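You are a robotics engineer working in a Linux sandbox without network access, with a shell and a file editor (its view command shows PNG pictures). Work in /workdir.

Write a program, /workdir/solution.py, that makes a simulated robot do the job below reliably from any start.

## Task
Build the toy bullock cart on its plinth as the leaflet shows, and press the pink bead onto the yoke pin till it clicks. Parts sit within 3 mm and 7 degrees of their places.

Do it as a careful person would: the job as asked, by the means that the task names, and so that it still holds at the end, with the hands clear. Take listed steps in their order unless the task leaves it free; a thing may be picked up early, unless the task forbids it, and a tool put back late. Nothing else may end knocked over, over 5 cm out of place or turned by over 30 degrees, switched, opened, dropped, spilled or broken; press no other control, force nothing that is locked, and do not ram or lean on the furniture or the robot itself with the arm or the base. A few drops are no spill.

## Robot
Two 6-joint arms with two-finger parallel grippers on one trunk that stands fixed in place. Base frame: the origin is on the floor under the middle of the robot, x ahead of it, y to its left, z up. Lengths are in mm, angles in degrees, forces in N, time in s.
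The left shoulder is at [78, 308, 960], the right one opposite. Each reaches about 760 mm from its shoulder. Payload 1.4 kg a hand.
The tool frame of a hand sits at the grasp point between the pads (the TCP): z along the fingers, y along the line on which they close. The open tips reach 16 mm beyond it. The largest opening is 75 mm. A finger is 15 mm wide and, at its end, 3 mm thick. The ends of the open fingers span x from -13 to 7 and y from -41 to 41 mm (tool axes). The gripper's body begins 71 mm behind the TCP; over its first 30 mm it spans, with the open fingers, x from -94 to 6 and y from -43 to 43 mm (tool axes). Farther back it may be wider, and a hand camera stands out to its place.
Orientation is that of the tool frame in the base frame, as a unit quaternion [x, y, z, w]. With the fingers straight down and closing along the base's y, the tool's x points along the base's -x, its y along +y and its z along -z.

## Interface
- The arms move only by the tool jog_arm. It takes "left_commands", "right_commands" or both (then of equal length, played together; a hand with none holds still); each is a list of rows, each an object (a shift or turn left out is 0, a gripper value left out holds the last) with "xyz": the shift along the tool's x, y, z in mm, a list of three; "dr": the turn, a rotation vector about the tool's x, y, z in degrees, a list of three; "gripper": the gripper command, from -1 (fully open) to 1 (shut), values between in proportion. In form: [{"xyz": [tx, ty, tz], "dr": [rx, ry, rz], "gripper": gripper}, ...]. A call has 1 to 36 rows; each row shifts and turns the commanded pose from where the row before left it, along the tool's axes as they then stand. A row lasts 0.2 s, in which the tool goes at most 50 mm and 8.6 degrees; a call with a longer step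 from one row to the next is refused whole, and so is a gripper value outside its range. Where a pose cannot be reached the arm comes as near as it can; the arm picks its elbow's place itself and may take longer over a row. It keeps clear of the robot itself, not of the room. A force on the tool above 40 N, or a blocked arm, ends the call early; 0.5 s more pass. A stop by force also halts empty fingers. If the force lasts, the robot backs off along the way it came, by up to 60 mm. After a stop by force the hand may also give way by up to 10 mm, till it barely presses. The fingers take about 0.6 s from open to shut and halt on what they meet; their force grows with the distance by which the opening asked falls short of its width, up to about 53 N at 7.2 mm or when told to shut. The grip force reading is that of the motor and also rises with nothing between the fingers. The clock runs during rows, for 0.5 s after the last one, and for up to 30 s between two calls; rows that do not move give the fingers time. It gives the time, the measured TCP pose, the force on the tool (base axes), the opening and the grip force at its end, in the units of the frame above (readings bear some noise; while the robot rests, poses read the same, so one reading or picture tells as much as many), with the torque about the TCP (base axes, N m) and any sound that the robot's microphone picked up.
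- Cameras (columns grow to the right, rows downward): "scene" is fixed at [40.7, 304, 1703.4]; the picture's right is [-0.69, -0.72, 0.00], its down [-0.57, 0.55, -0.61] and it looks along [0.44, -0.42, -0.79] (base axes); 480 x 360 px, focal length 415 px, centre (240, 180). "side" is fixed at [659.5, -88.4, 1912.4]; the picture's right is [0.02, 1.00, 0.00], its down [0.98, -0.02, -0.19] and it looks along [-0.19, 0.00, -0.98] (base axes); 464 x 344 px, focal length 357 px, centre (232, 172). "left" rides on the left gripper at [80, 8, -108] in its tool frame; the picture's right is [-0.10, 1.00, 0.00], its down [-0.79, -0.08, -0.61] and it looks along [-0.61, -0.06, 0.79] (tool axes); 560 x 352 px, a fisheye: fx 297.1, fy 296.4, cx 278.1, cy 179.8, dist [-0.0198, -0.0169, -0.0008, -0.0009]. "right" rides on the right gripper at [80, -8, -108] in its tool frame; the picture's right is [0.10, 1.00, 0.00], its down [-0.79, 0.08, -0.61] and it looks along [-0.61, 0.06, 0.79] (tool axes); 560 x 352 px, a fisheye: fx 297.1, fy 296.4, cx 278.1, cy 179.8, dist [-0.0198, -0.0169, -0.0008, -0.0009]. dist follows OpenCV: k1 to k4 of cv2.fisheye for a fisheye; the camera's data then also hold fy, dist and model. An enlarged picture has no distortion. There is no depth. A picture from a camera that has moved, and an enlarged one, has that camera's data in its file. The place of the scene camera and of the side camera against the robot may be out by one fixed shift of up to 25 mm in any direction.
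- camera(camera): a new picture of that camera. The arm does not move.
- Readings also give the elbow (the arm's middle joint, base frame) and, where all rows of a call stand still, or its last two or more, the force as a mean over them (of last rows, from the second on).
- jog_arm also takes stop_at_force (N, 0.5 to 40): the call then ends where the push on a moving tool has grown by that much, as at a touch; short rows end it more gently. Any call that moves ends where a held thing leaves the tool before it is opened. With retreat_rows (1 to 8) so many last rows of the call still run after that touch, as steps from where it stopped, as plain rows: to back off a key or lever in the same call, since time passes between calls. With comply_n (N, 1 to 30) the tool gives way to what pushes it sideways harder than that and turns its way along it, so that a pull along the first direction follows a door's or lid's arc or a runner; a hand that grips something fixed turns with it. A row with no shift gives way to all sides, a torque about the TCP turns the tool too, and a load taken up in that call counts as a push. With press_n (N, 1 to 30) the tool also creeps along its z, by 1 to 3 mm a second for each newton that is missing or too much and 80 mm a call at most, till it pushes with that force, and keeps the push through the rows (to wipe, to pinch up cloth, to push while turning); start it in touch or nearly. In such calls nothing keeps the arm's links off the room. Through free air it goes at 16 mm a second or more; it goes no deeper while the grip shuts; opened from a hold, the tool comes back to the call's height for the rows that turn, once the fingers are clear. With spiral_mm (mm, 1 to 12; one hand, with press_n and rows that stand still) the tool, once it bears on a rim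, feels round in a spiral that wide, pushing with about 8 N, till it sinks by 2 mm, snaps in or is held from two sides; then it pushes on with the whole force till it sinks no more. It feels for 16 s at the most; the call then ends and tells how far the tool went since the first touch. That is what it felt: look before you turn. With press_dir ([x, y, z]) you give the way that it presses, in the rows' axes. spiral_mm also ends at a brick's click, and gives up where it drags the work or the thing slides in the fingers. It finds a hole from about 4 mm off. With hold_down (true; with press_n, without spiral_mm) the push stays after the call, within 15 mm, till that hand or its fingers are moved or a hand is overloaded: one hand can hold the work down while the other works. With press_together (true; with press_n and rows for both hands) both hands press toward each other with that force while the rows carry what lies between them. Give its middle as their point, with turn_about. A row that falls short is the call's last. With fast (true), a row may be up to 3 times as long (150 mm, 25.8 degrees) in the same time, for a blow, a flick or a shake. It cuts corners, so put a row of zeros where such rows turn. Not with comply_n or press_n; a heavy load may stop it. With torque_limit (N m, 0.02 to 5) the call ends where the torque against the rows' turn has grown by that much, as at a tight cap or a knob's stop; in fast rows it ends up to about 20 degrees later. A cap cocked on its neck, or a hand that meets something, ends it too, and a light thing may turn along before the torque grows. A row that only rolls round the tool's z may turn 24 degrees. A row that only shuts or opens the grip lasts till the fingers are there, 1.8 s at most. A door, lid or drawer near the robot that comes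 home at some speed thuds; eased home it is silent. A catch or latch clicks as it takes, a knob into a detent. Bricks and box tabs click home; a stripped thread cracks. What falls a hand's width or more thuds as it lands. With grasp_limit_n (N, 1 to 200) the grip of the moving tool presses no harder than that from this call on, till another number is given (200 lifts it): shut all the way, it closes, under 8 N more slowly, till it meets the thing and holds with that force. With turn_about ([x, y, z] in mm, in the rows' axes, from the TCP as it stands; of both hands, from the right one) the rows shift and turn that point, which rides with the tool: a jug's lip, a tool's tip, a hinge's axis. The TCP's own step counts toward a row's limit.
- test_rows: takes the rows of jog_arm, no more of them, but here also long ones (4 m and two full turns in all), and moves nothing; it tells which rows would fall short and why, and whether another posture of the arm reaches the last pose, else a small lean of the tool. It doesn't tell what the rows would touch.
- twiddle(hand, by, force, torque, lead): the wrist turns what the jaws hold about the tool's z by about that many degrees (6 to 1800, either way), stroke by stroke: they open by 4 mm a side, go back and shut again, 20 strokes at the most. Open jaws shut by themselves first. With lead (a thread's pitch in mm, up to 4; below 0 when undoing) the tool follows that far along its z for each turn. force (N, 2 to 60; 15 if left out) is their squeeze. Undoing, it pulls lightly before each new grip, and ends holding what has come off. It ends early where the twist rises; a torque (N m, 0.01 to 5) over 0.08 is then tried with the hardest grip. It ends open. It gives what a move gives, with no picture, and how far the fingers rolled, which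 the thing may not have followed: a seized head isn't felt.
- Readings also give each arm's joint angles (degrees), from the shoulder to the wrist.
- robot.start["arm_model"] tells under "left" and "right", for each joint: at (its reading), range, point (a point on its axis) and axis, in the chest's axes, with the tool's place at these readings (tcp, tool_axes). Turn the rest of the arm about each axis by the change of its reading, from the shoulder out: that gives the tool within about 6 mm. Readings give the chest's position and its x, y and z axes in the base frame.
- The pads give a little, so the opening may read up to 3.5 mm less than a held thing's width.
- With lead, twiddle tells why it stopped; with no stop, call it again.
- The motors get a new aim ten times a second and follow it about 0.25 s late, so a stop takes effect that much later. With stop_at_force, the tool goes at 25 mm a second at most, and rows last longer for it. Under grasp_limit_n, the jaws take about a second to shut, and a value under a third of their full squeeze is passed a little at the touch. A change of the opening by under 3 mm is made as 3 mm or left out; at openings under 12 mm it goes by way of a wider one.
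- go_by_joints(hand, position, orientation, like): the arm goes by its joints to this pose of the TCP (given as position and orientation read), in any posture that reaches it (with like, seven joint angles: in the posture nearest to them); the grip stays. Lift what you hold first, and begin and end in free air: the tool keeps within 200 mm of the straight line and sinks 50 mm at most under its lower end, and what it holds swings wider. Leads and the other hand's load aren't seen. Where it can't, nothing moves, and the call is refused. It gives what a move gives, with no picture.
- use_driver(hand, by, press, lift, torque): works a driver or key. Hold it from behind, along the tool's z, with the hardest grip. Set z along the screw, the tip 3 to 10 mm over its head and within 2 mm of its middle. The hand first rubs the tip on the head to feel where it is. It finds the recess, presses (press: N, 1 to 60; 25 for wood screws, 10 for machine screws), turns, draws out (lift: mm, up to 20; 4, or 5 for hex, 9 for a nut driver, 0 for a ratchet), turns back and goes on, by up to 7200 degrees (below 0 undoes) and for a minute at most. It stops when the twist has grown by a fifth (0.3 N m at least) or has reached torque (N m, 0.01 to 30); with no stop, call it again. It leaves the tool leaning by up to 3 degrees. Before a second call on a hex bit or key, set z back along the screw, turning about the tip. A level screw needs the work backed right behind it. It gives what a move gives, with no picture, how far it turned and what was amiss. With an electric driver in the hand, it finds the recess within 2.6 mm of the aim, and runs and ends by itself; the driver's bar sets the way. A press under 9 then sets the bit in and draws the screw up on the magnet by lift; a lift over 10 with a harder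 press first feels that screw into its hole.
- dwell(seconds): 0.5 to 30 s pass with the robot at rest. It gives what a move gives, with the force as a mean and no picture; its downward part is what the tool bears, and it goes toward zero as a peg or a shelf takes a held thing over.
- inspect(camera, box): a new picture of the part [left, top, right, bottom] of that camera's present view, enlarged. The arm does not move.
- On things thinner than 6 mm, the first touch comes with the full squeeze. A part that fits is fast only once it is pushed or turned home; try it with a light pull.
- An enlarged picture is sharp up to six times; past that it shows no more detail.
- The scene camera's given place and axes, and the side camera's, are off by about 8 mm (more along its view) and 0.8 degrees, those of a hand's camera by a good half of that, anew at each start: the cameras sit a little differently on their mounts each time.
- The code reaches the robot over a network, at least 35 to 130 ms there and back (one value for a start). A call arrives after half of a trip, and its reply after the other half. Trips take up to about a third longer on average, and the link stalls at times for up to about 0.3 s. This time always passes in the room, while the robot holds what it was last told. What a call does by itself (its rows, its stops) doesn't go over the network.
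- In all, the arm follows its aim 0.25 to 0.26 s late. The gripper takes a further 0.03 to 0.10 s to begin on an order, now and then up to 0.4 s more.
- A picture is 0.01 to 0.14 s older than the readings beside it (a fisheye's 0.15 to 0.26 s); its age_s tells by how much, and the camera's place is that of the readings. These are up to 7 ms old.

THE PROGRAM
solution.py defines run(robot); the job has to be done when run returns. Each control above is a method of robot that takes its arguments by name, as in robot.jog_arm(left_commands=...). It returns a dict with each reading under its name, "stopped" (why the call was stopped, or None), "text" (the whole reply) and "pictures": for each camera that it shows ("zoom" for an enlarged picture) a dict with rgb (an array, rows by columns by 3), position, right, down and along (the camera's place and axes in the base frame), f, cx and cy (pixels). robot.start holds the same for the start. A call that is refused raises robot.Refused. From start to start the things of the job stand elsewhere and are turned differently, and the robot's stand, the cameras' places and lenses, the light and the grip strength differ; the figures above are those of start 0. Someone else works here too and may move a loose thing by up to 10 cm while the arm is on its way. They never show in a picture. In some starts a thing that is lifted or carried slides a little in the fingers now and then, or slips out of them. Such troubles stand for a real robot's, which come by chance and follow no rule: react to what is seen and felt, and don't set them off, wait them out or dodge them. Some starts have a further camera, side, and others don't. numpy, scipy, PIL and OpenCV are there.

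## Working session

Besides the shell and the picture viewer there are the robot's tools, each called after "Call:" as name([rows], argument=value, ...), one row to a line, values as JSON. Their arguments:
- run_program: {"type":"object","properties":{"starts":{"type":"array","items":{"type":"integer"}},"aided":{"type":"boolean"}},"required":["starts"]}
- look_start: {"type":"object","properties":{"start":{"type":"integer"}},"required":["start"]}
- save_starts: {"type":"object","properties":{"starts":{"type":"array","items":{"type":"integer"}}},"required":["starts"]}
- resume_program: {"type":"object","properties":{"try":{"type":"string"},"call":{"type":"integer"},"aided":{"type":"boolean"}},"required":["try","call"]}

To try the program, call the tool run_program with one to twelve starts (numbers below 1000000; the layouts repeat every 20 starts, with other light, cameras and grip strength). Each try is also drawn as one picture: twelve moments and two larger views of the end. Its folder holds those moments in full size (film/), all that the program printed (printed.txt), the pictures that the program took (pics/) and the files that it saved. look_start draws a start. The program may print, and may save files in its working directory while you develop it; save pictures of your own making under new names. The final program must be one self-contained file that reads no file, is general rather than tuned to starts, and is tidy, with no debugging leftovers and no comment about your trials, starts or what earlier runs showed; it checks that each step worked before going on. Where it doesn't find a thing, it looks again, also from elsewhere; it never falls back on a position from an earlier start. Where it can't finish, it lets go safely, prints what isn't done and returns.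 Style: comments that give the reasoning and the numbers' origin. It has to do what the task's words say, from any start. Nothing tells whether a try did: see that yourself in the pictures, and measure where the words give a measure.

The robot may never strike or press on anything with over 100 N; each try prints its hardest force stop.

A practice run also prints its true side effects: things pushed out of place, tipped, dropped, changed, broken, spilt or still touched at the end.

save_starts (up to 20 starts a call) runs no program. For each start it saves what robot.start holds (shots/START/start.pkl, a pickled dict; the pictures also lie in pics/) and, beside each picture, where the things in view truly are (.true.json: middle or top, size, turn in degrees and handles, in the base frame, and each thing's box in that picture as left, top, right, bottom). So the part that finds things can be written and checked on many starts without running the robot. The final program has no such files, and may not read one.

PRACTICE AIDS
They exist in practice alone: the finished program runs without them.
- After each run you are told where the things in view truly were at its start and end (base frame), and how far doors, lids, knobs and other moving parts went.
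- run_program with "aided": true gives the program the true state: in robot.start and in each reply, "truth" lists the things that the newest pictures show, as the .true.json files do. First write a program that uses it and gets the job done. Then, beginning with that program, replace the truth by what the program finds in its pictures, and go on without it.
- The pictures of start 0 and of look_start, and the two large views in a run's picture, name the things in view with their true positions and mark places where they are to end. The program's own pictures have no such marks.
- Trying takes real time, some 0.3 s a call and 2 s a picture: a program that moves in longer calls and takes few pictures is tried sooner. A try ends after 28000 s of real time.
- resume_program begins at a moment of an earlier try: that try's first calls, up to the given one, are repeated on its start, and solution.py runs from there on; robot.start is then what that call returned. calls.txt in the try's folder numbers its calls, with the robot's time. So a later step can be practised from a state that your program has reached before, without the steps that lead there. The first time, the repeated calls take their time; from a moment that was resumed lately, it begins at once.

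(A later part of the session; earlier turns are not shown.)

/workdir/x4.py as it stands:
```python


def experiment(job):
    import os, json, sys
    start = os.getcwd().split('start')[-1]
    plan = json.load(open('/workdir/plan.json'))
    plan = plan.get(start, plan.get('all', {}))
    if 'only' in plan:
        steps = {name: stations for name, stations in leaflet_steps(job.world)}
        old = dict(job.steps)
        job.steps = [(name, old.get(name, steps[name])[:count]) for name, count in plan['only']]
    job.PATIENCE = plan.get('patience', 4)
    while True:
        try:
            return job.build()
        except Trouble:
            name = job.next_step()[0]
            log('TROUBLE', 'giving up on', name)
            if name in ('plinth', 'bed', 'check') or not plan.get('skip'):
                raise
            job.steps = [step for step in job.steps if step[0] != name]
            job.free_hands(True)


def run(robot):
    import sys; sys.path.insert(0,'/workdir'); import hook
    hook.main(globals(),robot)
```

```bash
cd /workdir && cat fake.py; cat dry.py; cat dryall.sh; cat build.py; cat ed.py
```

```text
"""offline stand-in: exact kinematics + constant error, ray-cast pictures, parts stick to the fingers"""
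import sys,time; sys.path.insert(0,'/workdir')
import dev,numpy as np,cv2,pickle
NS=dev.load(); globals().update(NS)
class Fake:
    class Refused(Exception): pass
    def __init__(s,start,render=True):
        s.start=dev.pk('/workdir/shots/%d/start'%start); s.W=W=World(); L=dev.pk('/workdir/layouts')[start]; s.t=0; s.render=render; s.n=0
        lo=L['tb'][1]; W.table.shape=Shape([box('table',(lo[0],lo[0]+900),(lo[1],lo[1]+1185),(-1,0))],50,100)
        for k,t in enumerate([W.table,W.leaflet,W.left_tray,W.right_tray,W.plinth]+W.parts):
            t.parent=None; t.local=L[k][1] if k in L else shift(680,-520,740); W.scenery.append(t)
        s.h={n:Hand(W,s,n) for n in('left','right')}; rng=np.random.default_rng(start)
        for h in s.h.values():
            h.errors=np.r_[h.LASTING*rng.normal(size=6)*.7*render,np.zeros(6)]; h.stand(h.joints,75); h.cmd=link_poses(h.side,h.joints)[-1]; h.q=h.joints.copy(); h.w=75
        s.fixed={n:camera_pose(p) for n,p in s.start['pictures'].items()}
    def reply(s):
        r=dict(stopped=None,text='',t=s.t)
        for n,h in s.h.items():
            T=link_poses(h.side,h.q)[-1]; q=(h.q/DEG).round(1)
            r.update({n+'_position':T[:3,3],n+'_orientation':Rotation.from_matrix(T[:3,:3]).as_quat(),n+'_grip_width':h.w,n+'_ft_force':np.zeros(3),n+'_joint angles':[-h.side*q[0],q[1],0,q[2],q[3],90+h.side*q[4],-h.side*q[5]]})
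        for n,h in s.h.items(): h.take_in(r)
        return r
    def jog_arm(s,**k):
        for n,h in s.h.items():
            h.n=TICK*np.random.normal(size=6)*s.render; hist=[]
            for row in k.get(n+'_commands',[]):
                assert np.linalg.norm(row.get('xyz',0))<=50 and np.linalg.norm(row.get('dr',0))<=8.6
                h.cmd=h.cmd@small_pose(np.r_[np.array(row.get('dr',[0,0,0]))*DEG,row.get('xyz',[0,0,0])]); q=joints_for(h.side,h.cmd); s.t+=.2
                if np.all(np.isfinite(q)): hist.append(q)
                if 'gripper' in row and len(hist): h.q=np.clip(h.q,q-BAND+h.n,q+BAND+h.n)
                if 'gripper' in row:
                    s.reply(); w=75*(1-row['gripper'])/2
                    if w>h.w and h.held: h.held.hand_over(None); h.held=None
                    if w<h.w and not h.held:
                        for t in s.W.parts+[s.W.plinth]:
                            x,y,z=carry(inverse(h.pose())@t.pose(),t.shape.points).T; b,f,i,_=finger_spans(z); m=(z<16)&(z>-60)&(x>b)&(x<f)&(abs(y)<h.w/2+1)
                            if m.sum()>5 and (y-i)[m].max()-(y+i)[m].min()>w:
                                hi,lo=(y-i)[m].max(),(y+i)[m].min(); w=hi-lo; t.hand_over(h); t.local=shift(0,-(hi+lo)/2,0)@t.local; h.held=t; break
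                    h.w=w; s.t+=.5
            if hist:
                H=np.array([getattr(h,'c0',hist[0])]+hist+hist[-1:]*2); h.c0=hist[-1]
                for a,b,c in zip(H,H[1:],H[2:]):
                    q=.2*a+.6*b+.2*c; h.q=h.q+np.where((b-a)*(c-b)<-1e-5,.7,1)*(np.clip(h.q,q-BAND+h.n,q+BAND+h.n)-h.q)
        s.t+=.6; return s.reply()
    def dwell(s,seconds): s.t+=seconds; return s.reply()
    def inspect(s,camera,box):
        p=s.start['pictures'][camera]; b=np.array(box,float).reshape(2,2)-[p['cx'],p['cy']]; s.t+=.1
        if camera in s.h:
            h=s.h[camera]; given=h.reading@h.camera.mount; true=h.pose()@h.camera.mount; size=np.array([560,560])
            c=np.array([(x,y) for x in b[:,0] for y in b[:,1]]); r=np.linalg.norm(c,axis=1,keepdims=True); c=c/r*np.tan(np.minimum(r/p['f'],1.1))
        else: given=s.fixed[camera]; true=shift(8,-10,5)@given; size=np.array(p['rgb'].shape[1::-1]); c=b/p['f']
        f=(size/np.ptp(c,axis=0)).min(); cc=size/2-f*(c.min(0)+c.max(0))/2; im=np.zeros((size[1],size[0],3),np.uint8)
        if s.render:
            px=np.argwhere(np.ones(size[::-1]//2))[:,::-1]*2+1.; rays=unit(np.c_[(px-cc)/f,np.ones(len(px))])@true[:3,:3].T; D=np.full(len(px),1e5); C=np.full((len(px),3),120.)
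            for t in s.W.scenery:
                v=t.middle()-true[:3,3]; d=np.linalg.norm(v); m=np.flatnonzero(rays@v>(np.sqrt(d*d-t.shape.reach**2) if d>t.shape.reach else -1e9))
                if len(m):
                    dist,_,pa,no=Stage([(t.shape,t.pose())],true[:3,3]).cast(rays[m]); k=dist<D[m]; D[m[k]]=dist[k]; C[m[k]]=PAINT_TABLE[pa[k],:3]*(.75+.35*abs(no[k]@unit([.3,.2,1])))[:,None]
            im=cv2.resize(cv2.GaussianBlur(np.clip(C,0,255).reshape(*size[::-1]//2,3),(0,0),.5),tuple(size),interpolation=cv2.INTER_CUBIC).clip(0,255).astype(np.uint8)
        return dict(pictures=dict(zoom=dict(rgb=im,f=f,cx=cc[0],cy=cc[1],position=given[:3,3],right=given[:3,0],down=given[:3,1],along=given[:3,2])))
if __name__=='__main__':
    import os,shutil; d='/workdir/runs/fake_start%s'%sys.argv[2]; shutil.rmtree(d,ignore_errors=True); os.makedirs(d); os.chdir(d)
    src=dev.source()+open('/workdir/'+sys.argv[1]).read(); open('solution.py','w').write(src); ns={}; exec(compile(src,'solution.py','exec'),ns); ns['run'](Fake(int(sys.argv[2])))
"""kinematic dry run: plans every step of a layout and teleports the parts"""
import sys,time; sys.path.insert(0,'/workdir')
import dev,numpy as np
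NS=dev.load(); globals().update(NS); np.set_printoptions(suppress=True,linewidth=200,precision=2,legacy='1.25')
LL=dev.pk('/workdir/layouts'); OUT=[]
NS['log']=lambda *w: OUT.append(' '.join(map(str,w))) if w[0]=='plinth to' else None
KINDS=make_kinds(); NS['make_kinds']=lambda:KINDS
class Stub:
    class Refused(Exception): pass
    def __init__(s,start): s.start=dev.pk('/workdir/shots/%d/start'%start)
class Dry(Job):
    noise=1
    def __init__(s,start):
        super().__init__(Stub(start)); W=s.world; L=LL[start]; s.rng=np.random.default_rng(start); s.moves=0; s.fails=[]; s.total=0
        lo=L['tb'][1]; W.table.shape=Shape([box('table',(lo[0],lo[0]+900),(lo[1],lo[1]+1185),(-1,0))],50,100)
        for k,t in enumerate([W.table,W.leaflet,W.left_tray,W.right_tray,W.plinth]+W.parts):
            pose=L[k][1] if k in L else shift(600,-400,756)
            if t in W.racked: pass
            else: t.parent=None; t.local=pose
            W.scenery.append(t)
    def locate(s,t): pass
    def survey(s): pass
    def bring(s,part,goals):
        text=''; t0=time.time()
        try:
            for _ in range(5):
                rest=Station(None,part.pose(),0 if part.parent is None else 12)
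                for spare in (14,8):
                    route=Route(s.world,s.hands,part,goals,spare); choice=route.pick(rest)
                    if choice: break
                else:
                    a=route.table(rest,True).min(-1); b=np.array(route.tables[:len(route.goals)]).min(0)
                    raise Trouble('pick %s goal %s'%(np.isfinite(a).sum(1),np.isfinite(b).sum(1)))
                hand,width,grasp=choice; tool=part.pose()@grasp; s.moves+=1
                text+=' %s%.0f(%.0f)'%(hand.name[0].upper(),route.cost,angle_between(tool[:3,2],-Z)/DEG); s.total+=route.cost*(_==0)
                hand.stand(hand.joints_for(tool),width-1.3); part.grips.append((hand,grasp))
                err=turn(Y,s.rng.normal()*1.5*DEG*s.noise)@shift(s.rng.normal(size=3)*(1.2,0,1.2)*s.noise)
                part.parent,part.local,hand.held=hand,err@inverse(grasp),part
                try: station,copy=route.put(hand)
                finally: hand.held=None
                tool=station.pose()@copy@inverse(part.local); q=hand.joints_for(tool)
                text+='>%s(%.0f e%.0f)'%('' if station in route.goals else 'via[%.0f %.0f %.1f]'%(*station.pose()[:2,3],station.pose()[2,2]),angle_between(tool[:3,2],-Z)/DEG,q[2]/DEG)
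                part.parent=station.base; part.local=station.local@copy; hand.stand(s.PARKED*(hand.side,1,1,1,1,1),75)
                if goals is None or station in goals: return station
            raise Trouble('no nearer')
        except Trouble as e:
            text+=' FAIL '+str(e)[:40]; s.fails.append(part.name)
            if goals: part.parent=goals[0].base; part.local=goals[0].local; return goals[0]
            s.world.hide(part)
        finally: OUT.append('%s%s:%s'%(part.name.replace(' stake',''),'*'*(goals is None),text))
    def run(s):
        while True:
            name,step=s.next_step()
            if name=='check': return
            step()
if __name__=='__main__':
    for start in map(int,sys.argv[1:]):
        del OUT[:]; t=time.time(); job=Dry(start); job.run()
        print('==',start,'moves',job.moves,'total %.0f'%job.total,'fails',job.fails,'%.0f s'%(time.time()-t)); print('  ',' | '.join(OUT),flush=True)
export OMP_NUM_THREADS=1 OPENBLAS_NUM_THREADS=1; cd /workdir
echo "$@" | tr ' ' '\n' | xargs -P2 -I{} sh -c 'python dry.py {} > /tmp/dry_{}.txt 2>&1'
for s in "$@"; do cat /tmp/dry_$s.txt; done
import sys,dev
tail=open(sys.argv[1]).read() if len(sys.argv)>1 else ''
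open('/workdir/solution.py','w').write(dev.source()+tail)
def edit(p,*pairs):
    p=p if '/' in p or p.endswith('.py') else [f for f in __import__('glob').glob('/workdir/src/%s*.py'%p)][0]
    s=open(p).read()
    for pair in pairs:
        if len(pair)==3:
            a,z,b=pair; assert s.count(a)==1,(p,a,s.count(a)); i=s.index(a); j=s.index(z,i+1) if z else len(s); s=s[:i]+b+s[j:]
        else:
            a,b=pair; assert s.count(a)==1,(p,a,s.count(a)); s=s.replace(a,b)
    open(p,'w').write(s)
```

```bash
cd /workdir && echo '{"limit":9000,"all":{"patience":2,"skip":1,"only":[["bed",1],["yoke",1],["bead",1]]},"13":{"patience":2,"skip":1,"only":[["bed",1],["wheel",2],["linchpin",2]]}}' > plan.json && export OMP_NUM_THREADS=1 OPENBLAS_NUM_THREADS=1 && (timeout 400 python fake.py x4.py 4 & timeout 400 python fake.py x4.py 13; wait); for s in 4 13; do grep -v "trim\|  look\|  miss\|  find\|width\|grasp err" runs/fake_start$s/log.txt | cut -c1-200 | tail -40; done
```

```text
3 Traceback (most recent call last):
  File "solution.py", line 2666, in build
    passed = step()
  File "solution.py", line 2579, in place_plinth
    self.survey()
    ~~~~~~~~~~~^^
  File "solution.py", line 2522, in survey
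    self.search([world.left_tray, world.right_tray, world.plinth] + self.loose_parts())
    ~~~~~~~~~~~^^^^^^^^^^^^^^^^^^^^^^^^^^^^^^^^^^^^^^^^^^^^^^^^^^^^^^^^^^^^^^^^^^^^^^^^
  File "solution.py", line 2055, in search
    pictures = [self.look(camera, self.patch(520, y, 260, 250)) for y in (-400, -30, 340)]
                ~~~~~~~~~^^^^^^^^^^^^^^^^^^^^^^^^^^^^^^^^^^^^^^
  File "solution.py", line 1987, in look
    return self.read(camera.zoom(points), *focus)
           ~~~~~~~~~^^^^^^^^^^^^^^^^^^^^^^^^^^^^^
  File "/workdir/hook.py", line 33, in look2
    p=look(self,picture,*focus); camera=p.camera
  File "solution.py", line 2002, in read
    edges = world.track(picture, things)
  File "solution.py", line 770, in track
    moved = self.rough_fit(picture, things)
  File "solution.py", line 809, in rough_fit
    edges = self.edges(picture, things, 100)
  File "solution.py", line 757, in edges
    stage = Stage([(thing.shape, thing.pose()) for thing in shown], picture.camera.pose()[:3, 3])
  File "solution.py", line 261, in __init__
    self.cones, self.planes, self.blocks = np.vstack(cones), np.vstack(planes), np.vstack(blocks)
                                           ~~~~~~~~~^^^^^^^
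    return _nx.concatenate(arrs, 0, dtype=dtype, casting=casting)
           ~~~~~~~~~~~~~~~^^^^^^^^^^^^^^^^^^^^^^^^^^^^^^^^^^^^^^^
ValueError: need at least one array to concatenate

4 Traceback (most recent call last):
  File "solution.py", line 2666, in build
    passed = step()
  File "solution.py", line 2579, in place_plinth
    self.survey()
    ~~~~~~~~~~~^^
  File "solution.py", line 2522, in survey
    self.search([world.left_tray, world.right_tray, world.plinth] + self.loose_parts())
    ~~~~~~~~~~~^^^^^^^^^^^^^^^^^^^^^^^^^^^^^^^^^^^^^^^^^^^^^^^^^^^^^^^^^^^^^^^^^^^^^^^^
  File "solution.py", line 2055, in search
    pictures = [self.look(camera, self.patch(520, y, 260, 250)) for y in (-400, -30, 340)]
                ~~~~~~~~~^^^^^^^^^^^^^^^^^^^^^^^^^^^^^^^^^^^^^^
  File "solution.py", line 1987, in look
    return self.read(camera.zoom(points), *focus)
           ~~~~~~~~~^^^^^^^^^^^^^^^^^^^^^^^^^^^^^
  File "/workdir/hook.py", line 33, in look2
    p=look(self,picture,*focus); camera=p.camera
  File "solution.py", line 2002, in read
    edges = world.track(picture, things)
  File "solution.py", line 770, in track
    moved = self.rough_fit(picture, things)
  File "solution.py", line 809, in rough_fit
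    edges = self.edges(picture, things, 100)
  File "solution.py", line 757, in edges
    stage = Stage([(thing.shape, thing.pose()) for thing in shown], picture.camera.pose()[:3, 3])
  File "solution.py", line 261, in __init__
    self.cones, self.planes, self.blocks = np.vstack(cones), np.vstack(planes), np.vstack(blocks)
                                           ~~~~~~~~~^^^^^^^
    return _nx.concatenate(arrs, 0, dtype=dtype, casting=casting)
           ~~~~~~~~~~~~~~~^^^^^^^^^^^^^^^^^^^^^^^^^^^^^^^^^^^^^^^
ValueError: need at least one array to concatenate

4 giving up on plinth
FAILED Trouble(ValueError('need at least one array to concatenate')) fitted 0 calls 4 t 6
FAILED AttributeError("'NoneType' object has no attribute 'depth'") fitted 0 calls 22 t 36
[0 0/0] CHECKPOINT 0 0
[22 36/23] plinth to [477. -40. 740.] [  -0.   -0. -150.] cost 32 stay 32 of 75
[22 36/23] pick plinth left cost 1.7 direct w 15.8 at [590.  -2. 803.] z [ 0.63 -0.22 -0.74] grasp [-21.  -2.  63.] q [-32.  59.  64.  16.   7.  -6.]
Traceback (most recent call last):
  File "/workdir/hook.py", line 92, in main
    try: ns.get('experiment',ns['Job'].build)(job); end='DONE'
         ~~~~~~~~~~~~~~~~~~~~~~~~~~~~~~~~~~~~^^^^^
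  File "solution.py", line 2699, in experiment
    return job.build()
           ~~~~~~~~~^^
  File "solution.py", line 2666, in build
    passed = step()
  File "solution.py", line 2586, in place_plinth
    self.bring(world.plinth, [Station(None, place)])
    ~~~~~~~~~~^^^^^^^^^^^^^^^^^^^^^^^^^^^^^^^^^^^^^^
  File "solution.py", line 2461, in bring
    hand, route = self.grasp(part, begun or goals)
                  ~~~~~~~~~~^^^^^^^^^^^^^^^^^^^^^^
  File "solution.py", line 2384, in grasp
  File "solution.py", line 2370, in reach_for
  File "solution.py", line 1756, in opening
AttributeError: 'NoneType' object has no attribute 'depth'
[22 36/23] FAILED AttributeError("'NoneType' object has no attribute 'depth'")
  File "solution.py", line 2522, in survey
    self.search([world.left_tray, world.right_tray, world.plinth] + self.loose_parts())
    ~~~~~~~~~~~^^^^^^^^^^^^^^^^^^^^^^^^^^^^^^^^^^^^^^^^^^^^^^^^^^^^^^^^^^^^^^^^^^^^^^^^
  File "solution.py", line 2055, in search
    pictures = [self.look(camera, self.patch(520, y, 260, 250)) for y in (-400, -30, 340)]
                ~~~~~~~~~^^^^^^^^^^^^^^^^^^^^^^^^^^^^^^^^^^^^^^
  File "solution.py", line 1987, in look
    return self.read(camera.zoom(points), *focus)
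           ~~~~~~~~~^^^^^^^^^^^^^^^^^^^^^^^^^^^^^
  File "/workdir/hook.py", line 33, in look2
    p=look(self,picture,*focus); camera=p.camera
  File "solution.py", line 2002, in read
    edges = world.track(picture, things)
  File "solution.py", line 770, in track
    moved = self.rough_fit(picture, things)
  File "solution.py", line 809, in rough_fit
    edges = self.edges(picture, things, 100)
  File "solution.py", line 757, in edges
    stage = Stage([(thing.shape, thing.pose()) for thing in shown], picture.camera.pose()[:3, 3])
  File "solution.py", line 261, in __init__
    self.cones, self.planes, self.blocks = np.vstack(cones), np.vstack(planes), np.vstack(blocks)
                                           ~~~~~~~~~^^^^^^^
    return _nx.concatenate(arrs, 0, dtype=dtype, casting=casting)
           ~~~~~~~~~~~~~~~^^^^^^^^^^^^^^^^^^^^^^^^^^^^^^^^^^^^^^^
ValueError: need at least one array to concatenate

During handling of the above exception, another exception occurred:

Traceback (most recent call last):
  File "/workdir/hook.py", line 92, in main
    try: ns.get('experiment',ns['Job'].build)(job); end='DONE'
         ~~~~~~~~~~~~~~~~~~~~~~~~~~~~~~~~~~~~^^^^^
  File "solution.py", line 2699, in experiment
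    return job.build()
           ~~~~~~~~~^^
  File "solution.py", line 2676, in build
    raise Trouble(trouble)
Trouble: need at least one array to concatenate
[4 6/0] FAILED Trouble(ValueError('need at least one array to concatenate'))
```

```bash
cd /workdir && cat src/c_sight.py; sed -n 225,303p src/a_geometry.py; diff src_025/h_move.py src/h_move.py | head -120
```

```text
# ---------------------------------------------------------------- belief: where things are, and how sure that is

class Node:
    """A frame that hangs on a parent frame. Its uncertain numbers are a slice of the belief's state."""

    def __init__(self, belief, name, shape=None, size=6):
        self.belief, self.name, self.shape = belief, name, shape
        self.parent, self.local = None, np.eye(4)
        self.slots = slice(len(belief.spread), len(belief.spread) + size)
        belief.spread = np.pad(belief.spread, (0, size))
        belief.nodes.append(self)

    def pose(self):
        return self.local if self.parent is None else self.parent.pose() @ self.local

    def middle(self):
        return carry(self.pose(), self.shape.middle)

    def rides_on(self, other):
        return self is other or (self.parent is not None and self.parent.rides_on(other))

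    def motion(self):
        """How each number of the state turns and shifts this frame (about the base frame's origin)."""
        motion = np.zeros((6, len(self.belief.spread))) if self.parent is None else self.parent.motion()
        if self.slots.stop > self.slots.start:
            motion[:, self.slots] += adjoint(self.pose())
        return motion

    def correct(self, step):
        self.local = self.local @ small_pose(step)

    def put(self, parent, local, degrees, mm):
        """Forgets all that was known: the frame now stands at that pose on the parent, give or take so much."""
        self.parent, self.local = parent, local
        self.belief.spread[self.slots], self.belief.spread[:, self.slots] = 0, 0
        self.loosen(degrees, mm)

    def loosen(self, degrees, mm, about=None):
        """Allows for a chance turn and shift: one figure each, or three along the parent's axes."""
        if about is None:
            about = np.zeros(3) if self.shape is None else self.shape.middle
        axes = adjoint(frame(self.local[:3, :3].T, about)) * np.r_[np.ones(3) * degrees * DEG, np.ones(3) * mm]
        self.belief.spread[self.slots, self.slots] += axes @ axes.T

    def hand_over(self, parent):
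        """Hangs the frame on another parent where it stands; what is known of its pose is kept."""
        pose, change = self.pose(), np.eye(len(self.belief.spread))
        motion = self.motion() - (0 if parent is None else parent.motion())
        change[self.slots] = adjoint(inverse(pose)) @ motion
        self.belief.spread = change @ self.belief.spread @ change.T
        self.parent, self.local = parent, pose if parent is None else inverse(parent.pose()) @ pose

    def motion_against(self, other, point):
        """As motion, but relative to another frame and about a point."""
        return adjoint(shift(-point)) @ (self.motion() - (0 if other is None else other.motion()))

    def doubt(self, other, point):
        """The covariance of one of its points relative to another frame."""
        motion = self.motion_against(other, point)[3:]
        return motion @ self.belief.spread @ motion.T


def opponent(colours):
    """Logarithmic brightness, red against green and yellow against blue. Differences ignore a colour cast."""
    return np.log(colours + 12) @ np.array([[1 / 3, 1, 0.5], [1 / 3, -1, 0.5], [1 / 3, 0, -1]], np.float32)


PAINT_TABLE = np.array(list(PAINTS.values()), np.float32)
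PAINT_COLOUR = opponent(PAINT_TABLE[:, :3])


class View:
    """The geometry of an enlarged picture, taken or only planned; those have no distortion."""

    def __init__(self, camera, focal, centre, size):
        self.camera, self.focal, self.centre, self.size = camera, focal, np.array(centre), np.array(size)

    def project(self, points):
        """Pixels and depths of points."""
        seen = carry(inverse(self.camera.pose()), points)
        return seen[..., :2] / np.maximum(seen[..., 2:], 1) * self.focal + self.centre, seen[..., 2]

    def rays(self, pixels):
        return unit(np.c_[(pixels - self.centre) / self.focal, np.ones(len(pixels))]) @ self.camera.pose()[:3, :3].T

    def level_points(self, pixels, height):
        """Where the rays through these pixels come down to that height."""
        eye, rays = self.camera.pose()[:3, 3], self.rays(pixels)
        return eye + rays * (height - eye[2]) / np.minimum(rays[:, 2:], -0.05)

    def holds(self, pixels, margin=0):
        return np.all((pixels >= margin) & (pixels <= self.size - 1 - margin), -1)

    def may_show(self, thing):
        pixel, depth = self.project(thing.middle())
        reach = thing.shape.reach
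        return depth > -reach and (depth < 1.5 * reach or self.holds(pixel, -1.5 * self.focal * reach / depth))


class Picture(View):
    def __init__(self, data, camera, blur=0.8):
        super().__init__(camera, data['f'], (data['cx'] - 0.5, data['cy'] - 0.5), data['rgb'].shape[1::-1])
        self.rgb, self.smaller = cv2.GaussianBlur(data['rgb'].astype(np.float32), (0, 0), blur), {1: self}
        # Most of a picture is plain, so the median change of colour is its grain.
        self.grain = max(1.2, np.median(np.linalg.norm(self.rgb[::5, 2::3] - self.rgb[::5, :-2:3], axis=-1)) ** 0.6 * 1.25)

    def reduced(self, size):
        if size not in self.smaller:
            small = cv2.resize(self.rgb, None, fx=1 / size, fy=1 / size, interpolation=cv2.INTER_AREA)
            cx, cy = (self.centre + 0.5) / size
            self.smaller[size] = Picture({'rgb': small, 'f': self.focal / size, 'cx': cx, 'cy': cy}, self.camera, 0.5)
        return self.smaller[size]


def sample(image, pixels):
    pixels = pixels.astype(np.float32)
    return cv2.remap(image, pixels[..., 0], pixels[..., 1], cv2.INTER_LINEAR, borderMode=cv2.BORDER_REPLICATE)


class Edges:
    """The edge points of one thing that should show in a picture, with the paints on their two sides."""

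    REACH = 9       # pixels searched on either side

    def __init__(self, picture, thing, stage, number, count):
        self.picture, self.thing, self.middle = picture, thing, thing.middle()
        pose, camera = thing.pose(), picture.camera.pose()
        eye = camera[:3, 3]
        points, tangents, shows, lengths = thing.shape.outline(carry(inverse(pose), eye))
        index = np.flatnonzero(shows)
        points = carry(pose, points[index])
        pixels, depths = picture.project(points)
        runs = picture.project(points + 0.1 * tangents[index] @ pose[:3, :3].T)[0] - pixels
        lengths = 10 * np.linalg.norm(runs, axis=1) * lengths[index] * (picture.holds(pixels, 4) & (depths > 30))
        keep = thing.shape.lots[index] < lengths / max(3, lengths.sum() / count)
        index, points, pixels, depths = index[keep], points[keep], pixels[keep], depths[keep]
        normals = unit(runs[keep][:, ::-1] * [1, -1])

        # One ray through each point tells whether it is hidden, one on either side what lies there.
        hits = stage.cast(picture.rays(np.vstack([pixels, pixels - 1.3 * normals, pixels + 1.3 * normals])))
        distance, owner, paint, facing = (hit.reshape(3, len(points), *hit.shape[1:]) for hit in hits)
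        behind = distance - np.linalg.norm(points - eye, axis=1)
        slack = 1 + 8 * depths / picture.focal
        own = (owner[1:] == number) & (abs(behind[1:]) < 2.5 * slack)
        differs = (paint[1] != paint[2]) | (dot(facing[1], facing[2]) < np.cos(28 * DEG)) | (own[0] != own[1])
        keep = (behind[0] > -0.6) & own.any(0) & differs & np.all(own | (behind[1:] > -slack), 0)
        self.index, self.points, self.pixels, self.normals = index[keep], points[keep], pixels[keep], normals[keep]
        self.paints, self.scale = paint[1:, keep], picture.focal / depths[keep]
        self.outward = (own[0] * 1.0 - own[1])[keep]

        # How each point moves in the picture, and along its normal, as the thing turns about its middle and shifts.
        slope = np.dstack([np.tile(np.eye(2), (len(self), 1, 1)), (picture.centre - self.pixels) / picture.focal])
        slope = slope * self.scale[:, None, None] @ camera[:3, :3].T
        self.flow = np.dstack([np.cross((self.points - self.middle)[:, None], slope), slope])
        self.rows = (self.normals[..., None] * self.flow).sum(1)
        self.jump = PAINT_COLOUR[self.paints[1]] - PAINT_COLOUR[self.paints[0]]
        self.vary = np.sqrt((PAINT_TABLE[self.paints, 3:] ** 2).sum(0))
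        self.plain = (self.paints[0] == self.paints[1])      # a mere crease may not show at all
        self.vary[self.plain] = 0.5, 0.15
        self.worth = np.where(self.plain, 0.25, 1.0)

    def __len__(self):
        return len(self.points)

    def likeness(self, jumps):
        """From 0 to 1: how like the expected edge these changes of colour are (points, candidates, 3)."""
        hue, expected = jumps[..., 1:], self.jump[:, None, 1:]
        # Glare and shade wash hues out, so a good part of the expected change of hue is enough.
        share = np.clip(dot(hue, expected) / (dot(expected, expected) + 1e-6), 0.45, 1.1)
        miss = hue - share[..., None] * expected
        odd = dot(miss, miss) / self.vary[:, 1:] ** 2 + ((jumps[..., 0] - 0.8 * self.jump[:, :1]) / self.vary[:, :1]) ** 2
        strength = jumps[..., 0] ** 2 + 2 * dot(hue, hue)
        faint = 0.004 + 0.03 * (self.jump[:, :1] ** 2 + 2 * dot(expected, expected)) * (self.paints.min(0) > 0)[:, None]
        return strength / (strength + faint) / (1 + odd / 6) ** 3

    def measure(self):
        """Finds, along each normal, the places where the colour changes fastest."""
        offsets = np.arange(-self.REACH - 2, self.REACH + 3)
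        line = self.pixels[:, None] + offsets[:, None] * self.normals[:, None]
        sideways = (self.normals[:, ::-1] * [1.2, -1.2])[:, None]
        colours = sum(sample(self.picture.rgb, line + k * sideways) for k in (-1, 0, 1)) / 3
        # Glare turns any paint white; where it lies on both sides, no edge can show.
        glare = colours[:, [self.REACH - 1, self.REACH + 5]].min(-1) > 185
        self.vary[glare.any(1)] = 1, 0.5
        self.worth[glare.all(1)] = 0.1
        change = colours[:, 2:] - colours[:, :-2]
        grey = change.mean(-1, keepdims=True)
        change = np.linalg.norm(grey + 1.5 * (change - grey), axis=-1)
        before, here, after = change[:, :-2], change[:, 1:-1], change[:, 2:]
        peak = (here > before) & (here >= after) & self.picture.holds(line[:, 2:-2], 2)
        self.places = offsets[2:-2] + peak * 0.5 * (after - before) / np.maximum(2 * here - before - after, 1e-6)
        colours = opponent(colours)
        self.weights = peak * self.likeness(colours[:, 4:] - colours[:, :-4]) / (1 + (4 * self.picture.grain / (here + 0.01)) ** 4)

    def evidence(self, move, blur):
        """What the edges found near the places expected after that move say, as information matrix and vector."""
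        miss = self.places - (self.rows @ move)[:, None]
        chances = self.weights * np.exp(-0.5 * (miss / blur) ** 2)
        total = chances.sum(1)
        self.trust = total / (total + 0.08)
        self.support = self.trust @ self.worth / self.worth.sum()
        return self.weigh(self.trust, dot(chances, self.places) / (total + 1e-9), blur)

    def weigh(self, trust, offsets, blur):
        # The model's own faults don't average out, so many points count for no more than forty.
        weights = trust * np.sqrt(self.worth) / (0.25 * blur ** 2 + (0.12 * self.scale) ** 2) * min(1, 40 / len(self))
        # Blur makes an outline half a pixel too fat or thin, and a model's size is known to 0.7 % only;
        # neither must be taken for nearness.
        rows = np.c_[self.rows, 0.5 * self.outward, 0.007 * dot(self.normals, self.pixels - self.pixels.mean(0))]
        matrix, vector = rows.T * weights @ rows, rows.T * weights @ offsets
        tie = matrix[:6, 6:] @ np.linalg.inv(matrix[6:, 6:] + np.eye(2))
        matrix, vector = matrix[:6, :6] - tie @ matrix[6:, :6], vector[:6] - tie @ vector[6:]
        # Nor does any outline tell a pose better than to 0.1 mm, and 0.25 mm at its ends.
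        seen = self.points.mean(0)
        faults = adjoint(shift(seen - self.middle)) * np.repeat([0.25 / np.linalg.norm(self.points - seen, axis=1).max(), 0.1], 3)
        damp = np.linalg.inv(np.eye(6) + matrix @ faults @ faults.T)
        return damp @ matrix, damp @ vector

    def agreement(self, colours, moves, step):
        """How much of the outline meets edges in a blurred picture, for each set of moves (points, sets, 2)."""
        pixels, across = self.pixels[:, None] + moves, (0.7 * step + 1) * self.normals[:, None]
        scores = self.likeness(sample(colours, pixels + across) - sample(colours, pixels - across))
        return self.worth @ np.where(self.picture.holds(pixels), scores, 0.15)


class Belief:
    """One Kalman filter over the poses of all things, hands and cameras, fed with the edges in pictures."""

    GOOD, FAIR = 0.62, 0.4      # outlines that fit have 0.6 to 0.9 of their edges found, false ones mostly under 0.35

    def __init__(self):
        self.nodes, self.spread = [], np.zeros((0, 0))
        self.scenery = []       # all that has a shape and a known place

    def correct(self, step):
        for node in self.nodes:
            if step[node.slots].any():
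                node.correct(step[node.slots])

    def remember(self):
        return [(node, dict(vars(node))) for node in self.nodes], self.spread.copy(), list(self.scenery)

    def restore(self, memory):
        for node, state in memory[0]:
            vars(node).update(state)
        self.spread, self.scenery = memory[1].copy(), list(memory[2])

    def edges(self, picture, things, count):
        shown = [thing for thing in self.scenery if picture.may_show(thing)]
        stage = Stage([(thing.shape, thing.pose()) for thing in shown], picture.camera.pose()[:3, 3])
        edges = [Edges(picture, thing, stage, shown.index(thing), count) for thing in things if thing in shown]
        return [e for e in edges if e.worth.sum() >= 8]

    def foresee(self, view, things):
        """Narrows the belief as a picture would in which the usual share of edges is found."""
        for e in self.edges(view, things, 80):
            motion, matrix = e.thing.motion_against(view.camera, e.middle), e.weigh(0.6, np.zeros(len(e)), 1.2)[0]
            reach = self.spread @ motion.T
            self.spread = self.spread - reach @ np.linalg.solve(np.eye(6) + matrix @ motion @ reach, matrix) @ reach.T

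    def track(self, picture, things):
        """Corrects the belief by a picture. Returns the edges of each thing that should show."""
        moved = self.rough_fit(picture, things)
        moved, self.spread, edges = self.fit(picture, things, self.spread, moved,
                                             [(3.5, 3, 2.5, 2), (2.5, 1.8, 1.4), (1.5, 1.2, 1.2)], 450)
        return edges

    def fit(self, picture, things, spread, moved, rounds, count):
        """An iterated Kalman update, begun that far from the prior. Each round finds the edges anew and then
        narrows down on them. Returns the whole step made in the state, the new covariance and the edges."""
        for blurs in rounds:
            edges = self.edges(picture, things, count)
            if not edges:
                self.correct(-moved)
                return 0 * moved, spread, []
            for e in edges:
                e.measure()
            motion = np.vstack([e.thing.motion_against(picture.camera, e.middle) for e in edges])
            reach = spread @ motion.T
            doubt, start, move = motion @ reach, -motion @ moved, np.zeros(len(motion))
            for blur in blurs:
                matrix, vector = np.zeros_like(doubt), np.zeros_like(move)
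                for k, e in enumerate(edges):
                    own = slice(6 * k, 6 * k + 6)
                    evidence = e.evidence(move[own], blur)
                    if e.support > self.FAIR - 0.05 * blur:
                        matrix[own, own], vector[own] = evidence
                gain = np.linalg.inv(np.eye(len(move)) + matrix @ doubt)
                pull = gain @ (vector - matrix @ start)
                move = start + doubt @ pull
            self.correct(reach @ pull - moved)
            moved = reach @ pull
        spread = spread - reach @ gain @ matrix @ reach.T
        return moved, (spread + spread.T) / 2, edges

    def rough_fit(self, picture, things):
        """Brings the outlines to within a few pixels. Returns the step made in the state.

        Each thing in turn, the plainest first, is slid over the picture as far as its doubt allows, with all
        that would have to move along. The best few places are tried out in a reduced picture."""
        moved, spread, done = np.zeros(len(self.spread)), self.spread, set()
        edges = self.edges(picture, things, 100)
        while any(e.thing not in done for e in edges):
            leader = max((e for e in edges if e.thing not in done), key=lambda e: e.worth.sum() * np.ptp(e.pixels, axis=0).min())
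            done.add(leader.thing)
            motions = {e: e.thing.motion_against(picture.camera, e.middle) for e in edges}
            slide = leader.flow.mean(0) @ motions[leader]
            doubt = slide @ spread @ slide.T
            rows = leader.rows @ motions[leader]
            scatter = np.sqrt(np.quantile(dot(rows @ spread, rows), 0.8))
            if scatter < 2.5:
                continue
            radius = min(3.5 * np.sqrt(np.linalg.eigvalsh(doubt)[-1]) + 3, 250)
            step = np.clip(radius / 11, 1.5, max(1.5, np.ptp(leader.pixels, axis=0).max() / 20, radius / 25))
            shifts = step * (np.argwhere(np.ones((2 * int(radius / step) + 1,) * 2)) - int(radius / step))
            doubt += np.eye(2) * (step / 2) ** 2
            far = dot(shifts @ np.linalg.inv(doubt), shifts)
            shifts, far = shifts[far < 14], far[far < 14]
            states = spread @ slide.T @ np.linalg.inv(doubt)
            group = []
            for e in edges:
                own = e.flow.mean(0) @ motions[e]
                if e is leader or np.trace(own @ states @ doubt @ (own @ states).T) > 0.75 * np.trace(own @ spread @ own.T):
                    group.append(e)
            colours = opponent(cv2.GaussianBlur(picture.rgb, (0, 0), 0.45 * step))
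            scores = sum(e.agreement(colours, np.swapaxes(e.flow @ (motions[e] @ states) @ shifts.T, 1, 2), step) for e in group)
            scores = scores / sum(e.worth.sum() for e in group) - 0.003 * far
            usual, top, tries = np.median(scores), scores.max(), []
            sizes = [size for size in (4, 2) if scatter > 3 * size and np.ptp(leader.pixels, axis=0).max() > 25 * size] + [1]
            group = [e.thing for e in group]
            while len(tries) < 3 and scores.max() >= top - 0.35 * (top - usual):
                best = np.argmax(scores)
                scores[np.linalg.norm(shifts - shifts[best], axis=1) < 3.5 * step] = -1
                tried = states @ shifts[best]
                self.correct(tried)
                for size in sizes:
                    tried, after, found = self.fit(picture.reduced(size), group, spread, tried, [(4, 3, 2.5, 2, 1.5)], 120)
                support = sum(e.support * e.worth.sum() for e in found) / (sum(e.worth.sum() for e in found) + 3)
                tries.append((support - 0.003 * far[best], tried, after))
                self.correct(-tried)
                if support > self.GOOD:
                    break
            support, tried, after = max(tries, key=lambda one: one[0])
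            if support > self.FAIR:
                self.correct(tried)
                moved, spread = moved + tried, after
                edges = self.edges(picture, things, 100)
        return moved
        axis, radius, outward, upward, side = f[:, 3:6], f[:, 6], f[:, 7], f[:, 8], f[:, 9]
        height = dot(eye - f[:, :3], axis)
        toward = eye - f[:, :3] - height[:, None] * axis
        cos = (radius - upward * height / outward) / (np.linalg.norm(toward, axis=1) + 1e-9)
        sin = side * np.sqrt(np.clip(1 - cos * cos, 0, 1))
        out = cos[:, None] * unit(toward) + sin[:, None] * np.cross(axis, unit(toward))
        return (np.vstack([c[:, :3], f[:, :3] + radius[:, None] * out]),
                np.vstack([c[:, 3:6], outward[:, None] * axis - upward[:, None] * out]),
                np.r_[shows, abs(cos) < 0.98], np.r_[c[:, 13], f[:, 10]])

    def face(self, way):
        """What shows from afar in one of the SPREAD_OUT directions: 100 points, their paints and the area."""
        if way not in self.faces:
            view = along(SPREAD_OUT[way], self.middle)
            flat, eye = carry(inverse(view), self.extremes), carry(view, 3000 * Z)
            low, size = flat.min(0)[:2], np.ptp(flat, axis=0)[:2]
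            grid = low + size * np.c_[np.arange(500) * 0.6180339887 % 1, steps(500, 1)]
            rays = unit(carry(view, np.c_[grid, np.zeros(500)]) - eye)
            distance, owner, paint, _ = Stage([(self, np.eye(4))], eye).cast(rays)
            hits = np.flatnonzero(owner == 0) if owner.max() == 0 else np.zeros(1, int)
            some = hits[(steps(100, 1) * len(hits)).astype(int)]
            self.faces[way] = eye + distance[some, None] * rays[some], paint[some], size.prod() * len(hits) / 500
        return self.faces[way]


class Stage:
    """Placed shapes as seen from one eye; tells what rays from that eye meet first."""

    def __init__(self, placed, eye):
        cones, planes, blocks = [], [], []
        for number, (shape, pose) in enumerate(placed):
            rotation, position = pose[:3, :3], pose[:3, 3] - eye
            c, b, normals = shape.cones, shape.blocks, shape.planes[..., :3] @ rotation.T
            cones.append(np.c_[c[:, :3] @ rotation.T + position, c[:, 3:6] @ rotation.T, c[:, 6:11], np.full(len(c), number)])
            planes.append(np.dstack([normals, shape.planes[..., 3] - normals @ position]))
            blocks.append(np.c_[b[:, :3] @ rotation.T + position, b[:, 3:], np.full(len(b), number)])
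        self.cones, self.planes, self.blocks = np.vstack(cones), np.vstack(planes), np.vstack(blocks)

    @staticmethod
    def near_pairs(rays, middles, reaches):
        """The rays and solids for which the ray meets the solid's bounding ball."""
        square = dot(middles, middles) - reaches ** 2
        least = np.where(square > 0, np.sqrt(abs(square)), -1e9)
        return np.nonzero(rays @ middles.T > least)

    def cast(self, rays):
        """For each unit ray: distance, number of the shape (-1 for none), paint and normal."""
        c = self.cones
        i, k = self.near_pairs(rays, c[:, :3] + c[:, 3:6] * c[:, 8:9] / 2, c[:, 10])
        c, d = c[k], rays[i]
        base, axis, slope = c[:, :3], c[:, 3:6], c[:, 7] / c[:, 8]
        z0, z1 = -dot(base, axis), dot(d, axis)
        r0, r1 = c[:, 6] + slope * z0, slope * z1
        qa, qb, qc = 1 - z1 * z1 - r1 * r1, -dot(base, d) - z0 * z1 - r0 * r1, dot(base, base) - z0 * z0 - r0 * r0
        square = qb * qb - qa * qc
        ts = (np.array([[1], [-1]]) * np.sqrt(abs(square)) - qb) / (qa + 1e-15)
        share = (z0 + ts * z1) / c[:, 8]
        t = np.where((square > 0) & (share >= 0) & (share <= 1) & (ts > 0), ts, np.inf).min(0)
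        hit = np.isfinite(t)
        c, t, i, axis = c[hit], t[hit], i[hit], axis[hit]
        out = t[:, None] * d[hit] - c[:, :3]
        out = unit(out - dot(out, axis)[:, None] * axis)
        hits = [np.c_[i, t, c[:, 11], c[:, 9], unit(c[:, 8:9] * out - c[:, 7:8] * axis)]]

        i, k = self.near_pairs(rays, self.blocks[:, :3], self.blocks[:, 3])
        planes = self.planes[k]
        facing = dot(planes[..., :3], rays[i, None]) + 1e-12
        ts = -planes[..., 3] / facing
        entries = np.where(facing < 0, ts, -np.inf)
        t = entries.max(1)
        hit = (t < np.where(facing > 0, ts, np.inf).min(1)) & (t > 0)
        hits.append(np.c_[i, t, self.blocks[k, 5], self.blocks[k, 4], planes[np.arange(len(k)), entries.argmax(1), :3]][hit])

        hits = np.vstack(hits)
        hits = hits[np.argsort(hits[:, 1])]
        which, first = np.unique(hits[:, 0].astype(int), return_index=True)
        result = np.tile([1e5, -1, 0, 0, 0, 0], (len(rays), 1))
        result[which] = hits[first, 1:]
        return result[:, 0], result[:, 1].astype(int), result[:, 2].astype(int), result[:, 3:]
136,138c136,141
<         """Takes a picture of these points and corrects the belief by it. If a thing in focus doesn't fit, the picture
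<         is read again, allowing for a small and then a large jolt. The picture then tells each thing's support."""
<         world, picture = self.world, camera.zoom(points)
---
>         return self.read(camera.zoom(points), *focus)
> 
>     def read(self, picture, *focus):
>         """Corrects the belief by a picture. If a thing in focus doesn't fit, the picture is read again, allowing for
>         a small and then a large jolt. The picture then tells each thing's support."""
>         world, camera = self.world, picture.camera
201a205
>                 wide = camera.zoom(self.patch(620, 0, 400, 700) + 250 * np.outer(np.arange(8) == 7, Z))
203d206
<                     wide = camera.zoom(self.patch(620, 0, 400, 700) + 250 * np.outer(np.arange(8) == 7, Z))
206a210,211
>                 if camera.name == 'scene':      # the things found so far have corrected the camera's place
>                     world.see_table(pictures + [wide])
249c254,255
<                 if thing.support > thing.good - 0.05 or any(np.linalg.norm(thing.middle() - place) < 8 for place in places):
---
>                 agrees = any(np.linalg.norm(thing.middle() - place) < 5 for place in places)
>                 if thing.support > thing.good - (0.12 if agrees else 0.03):
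```

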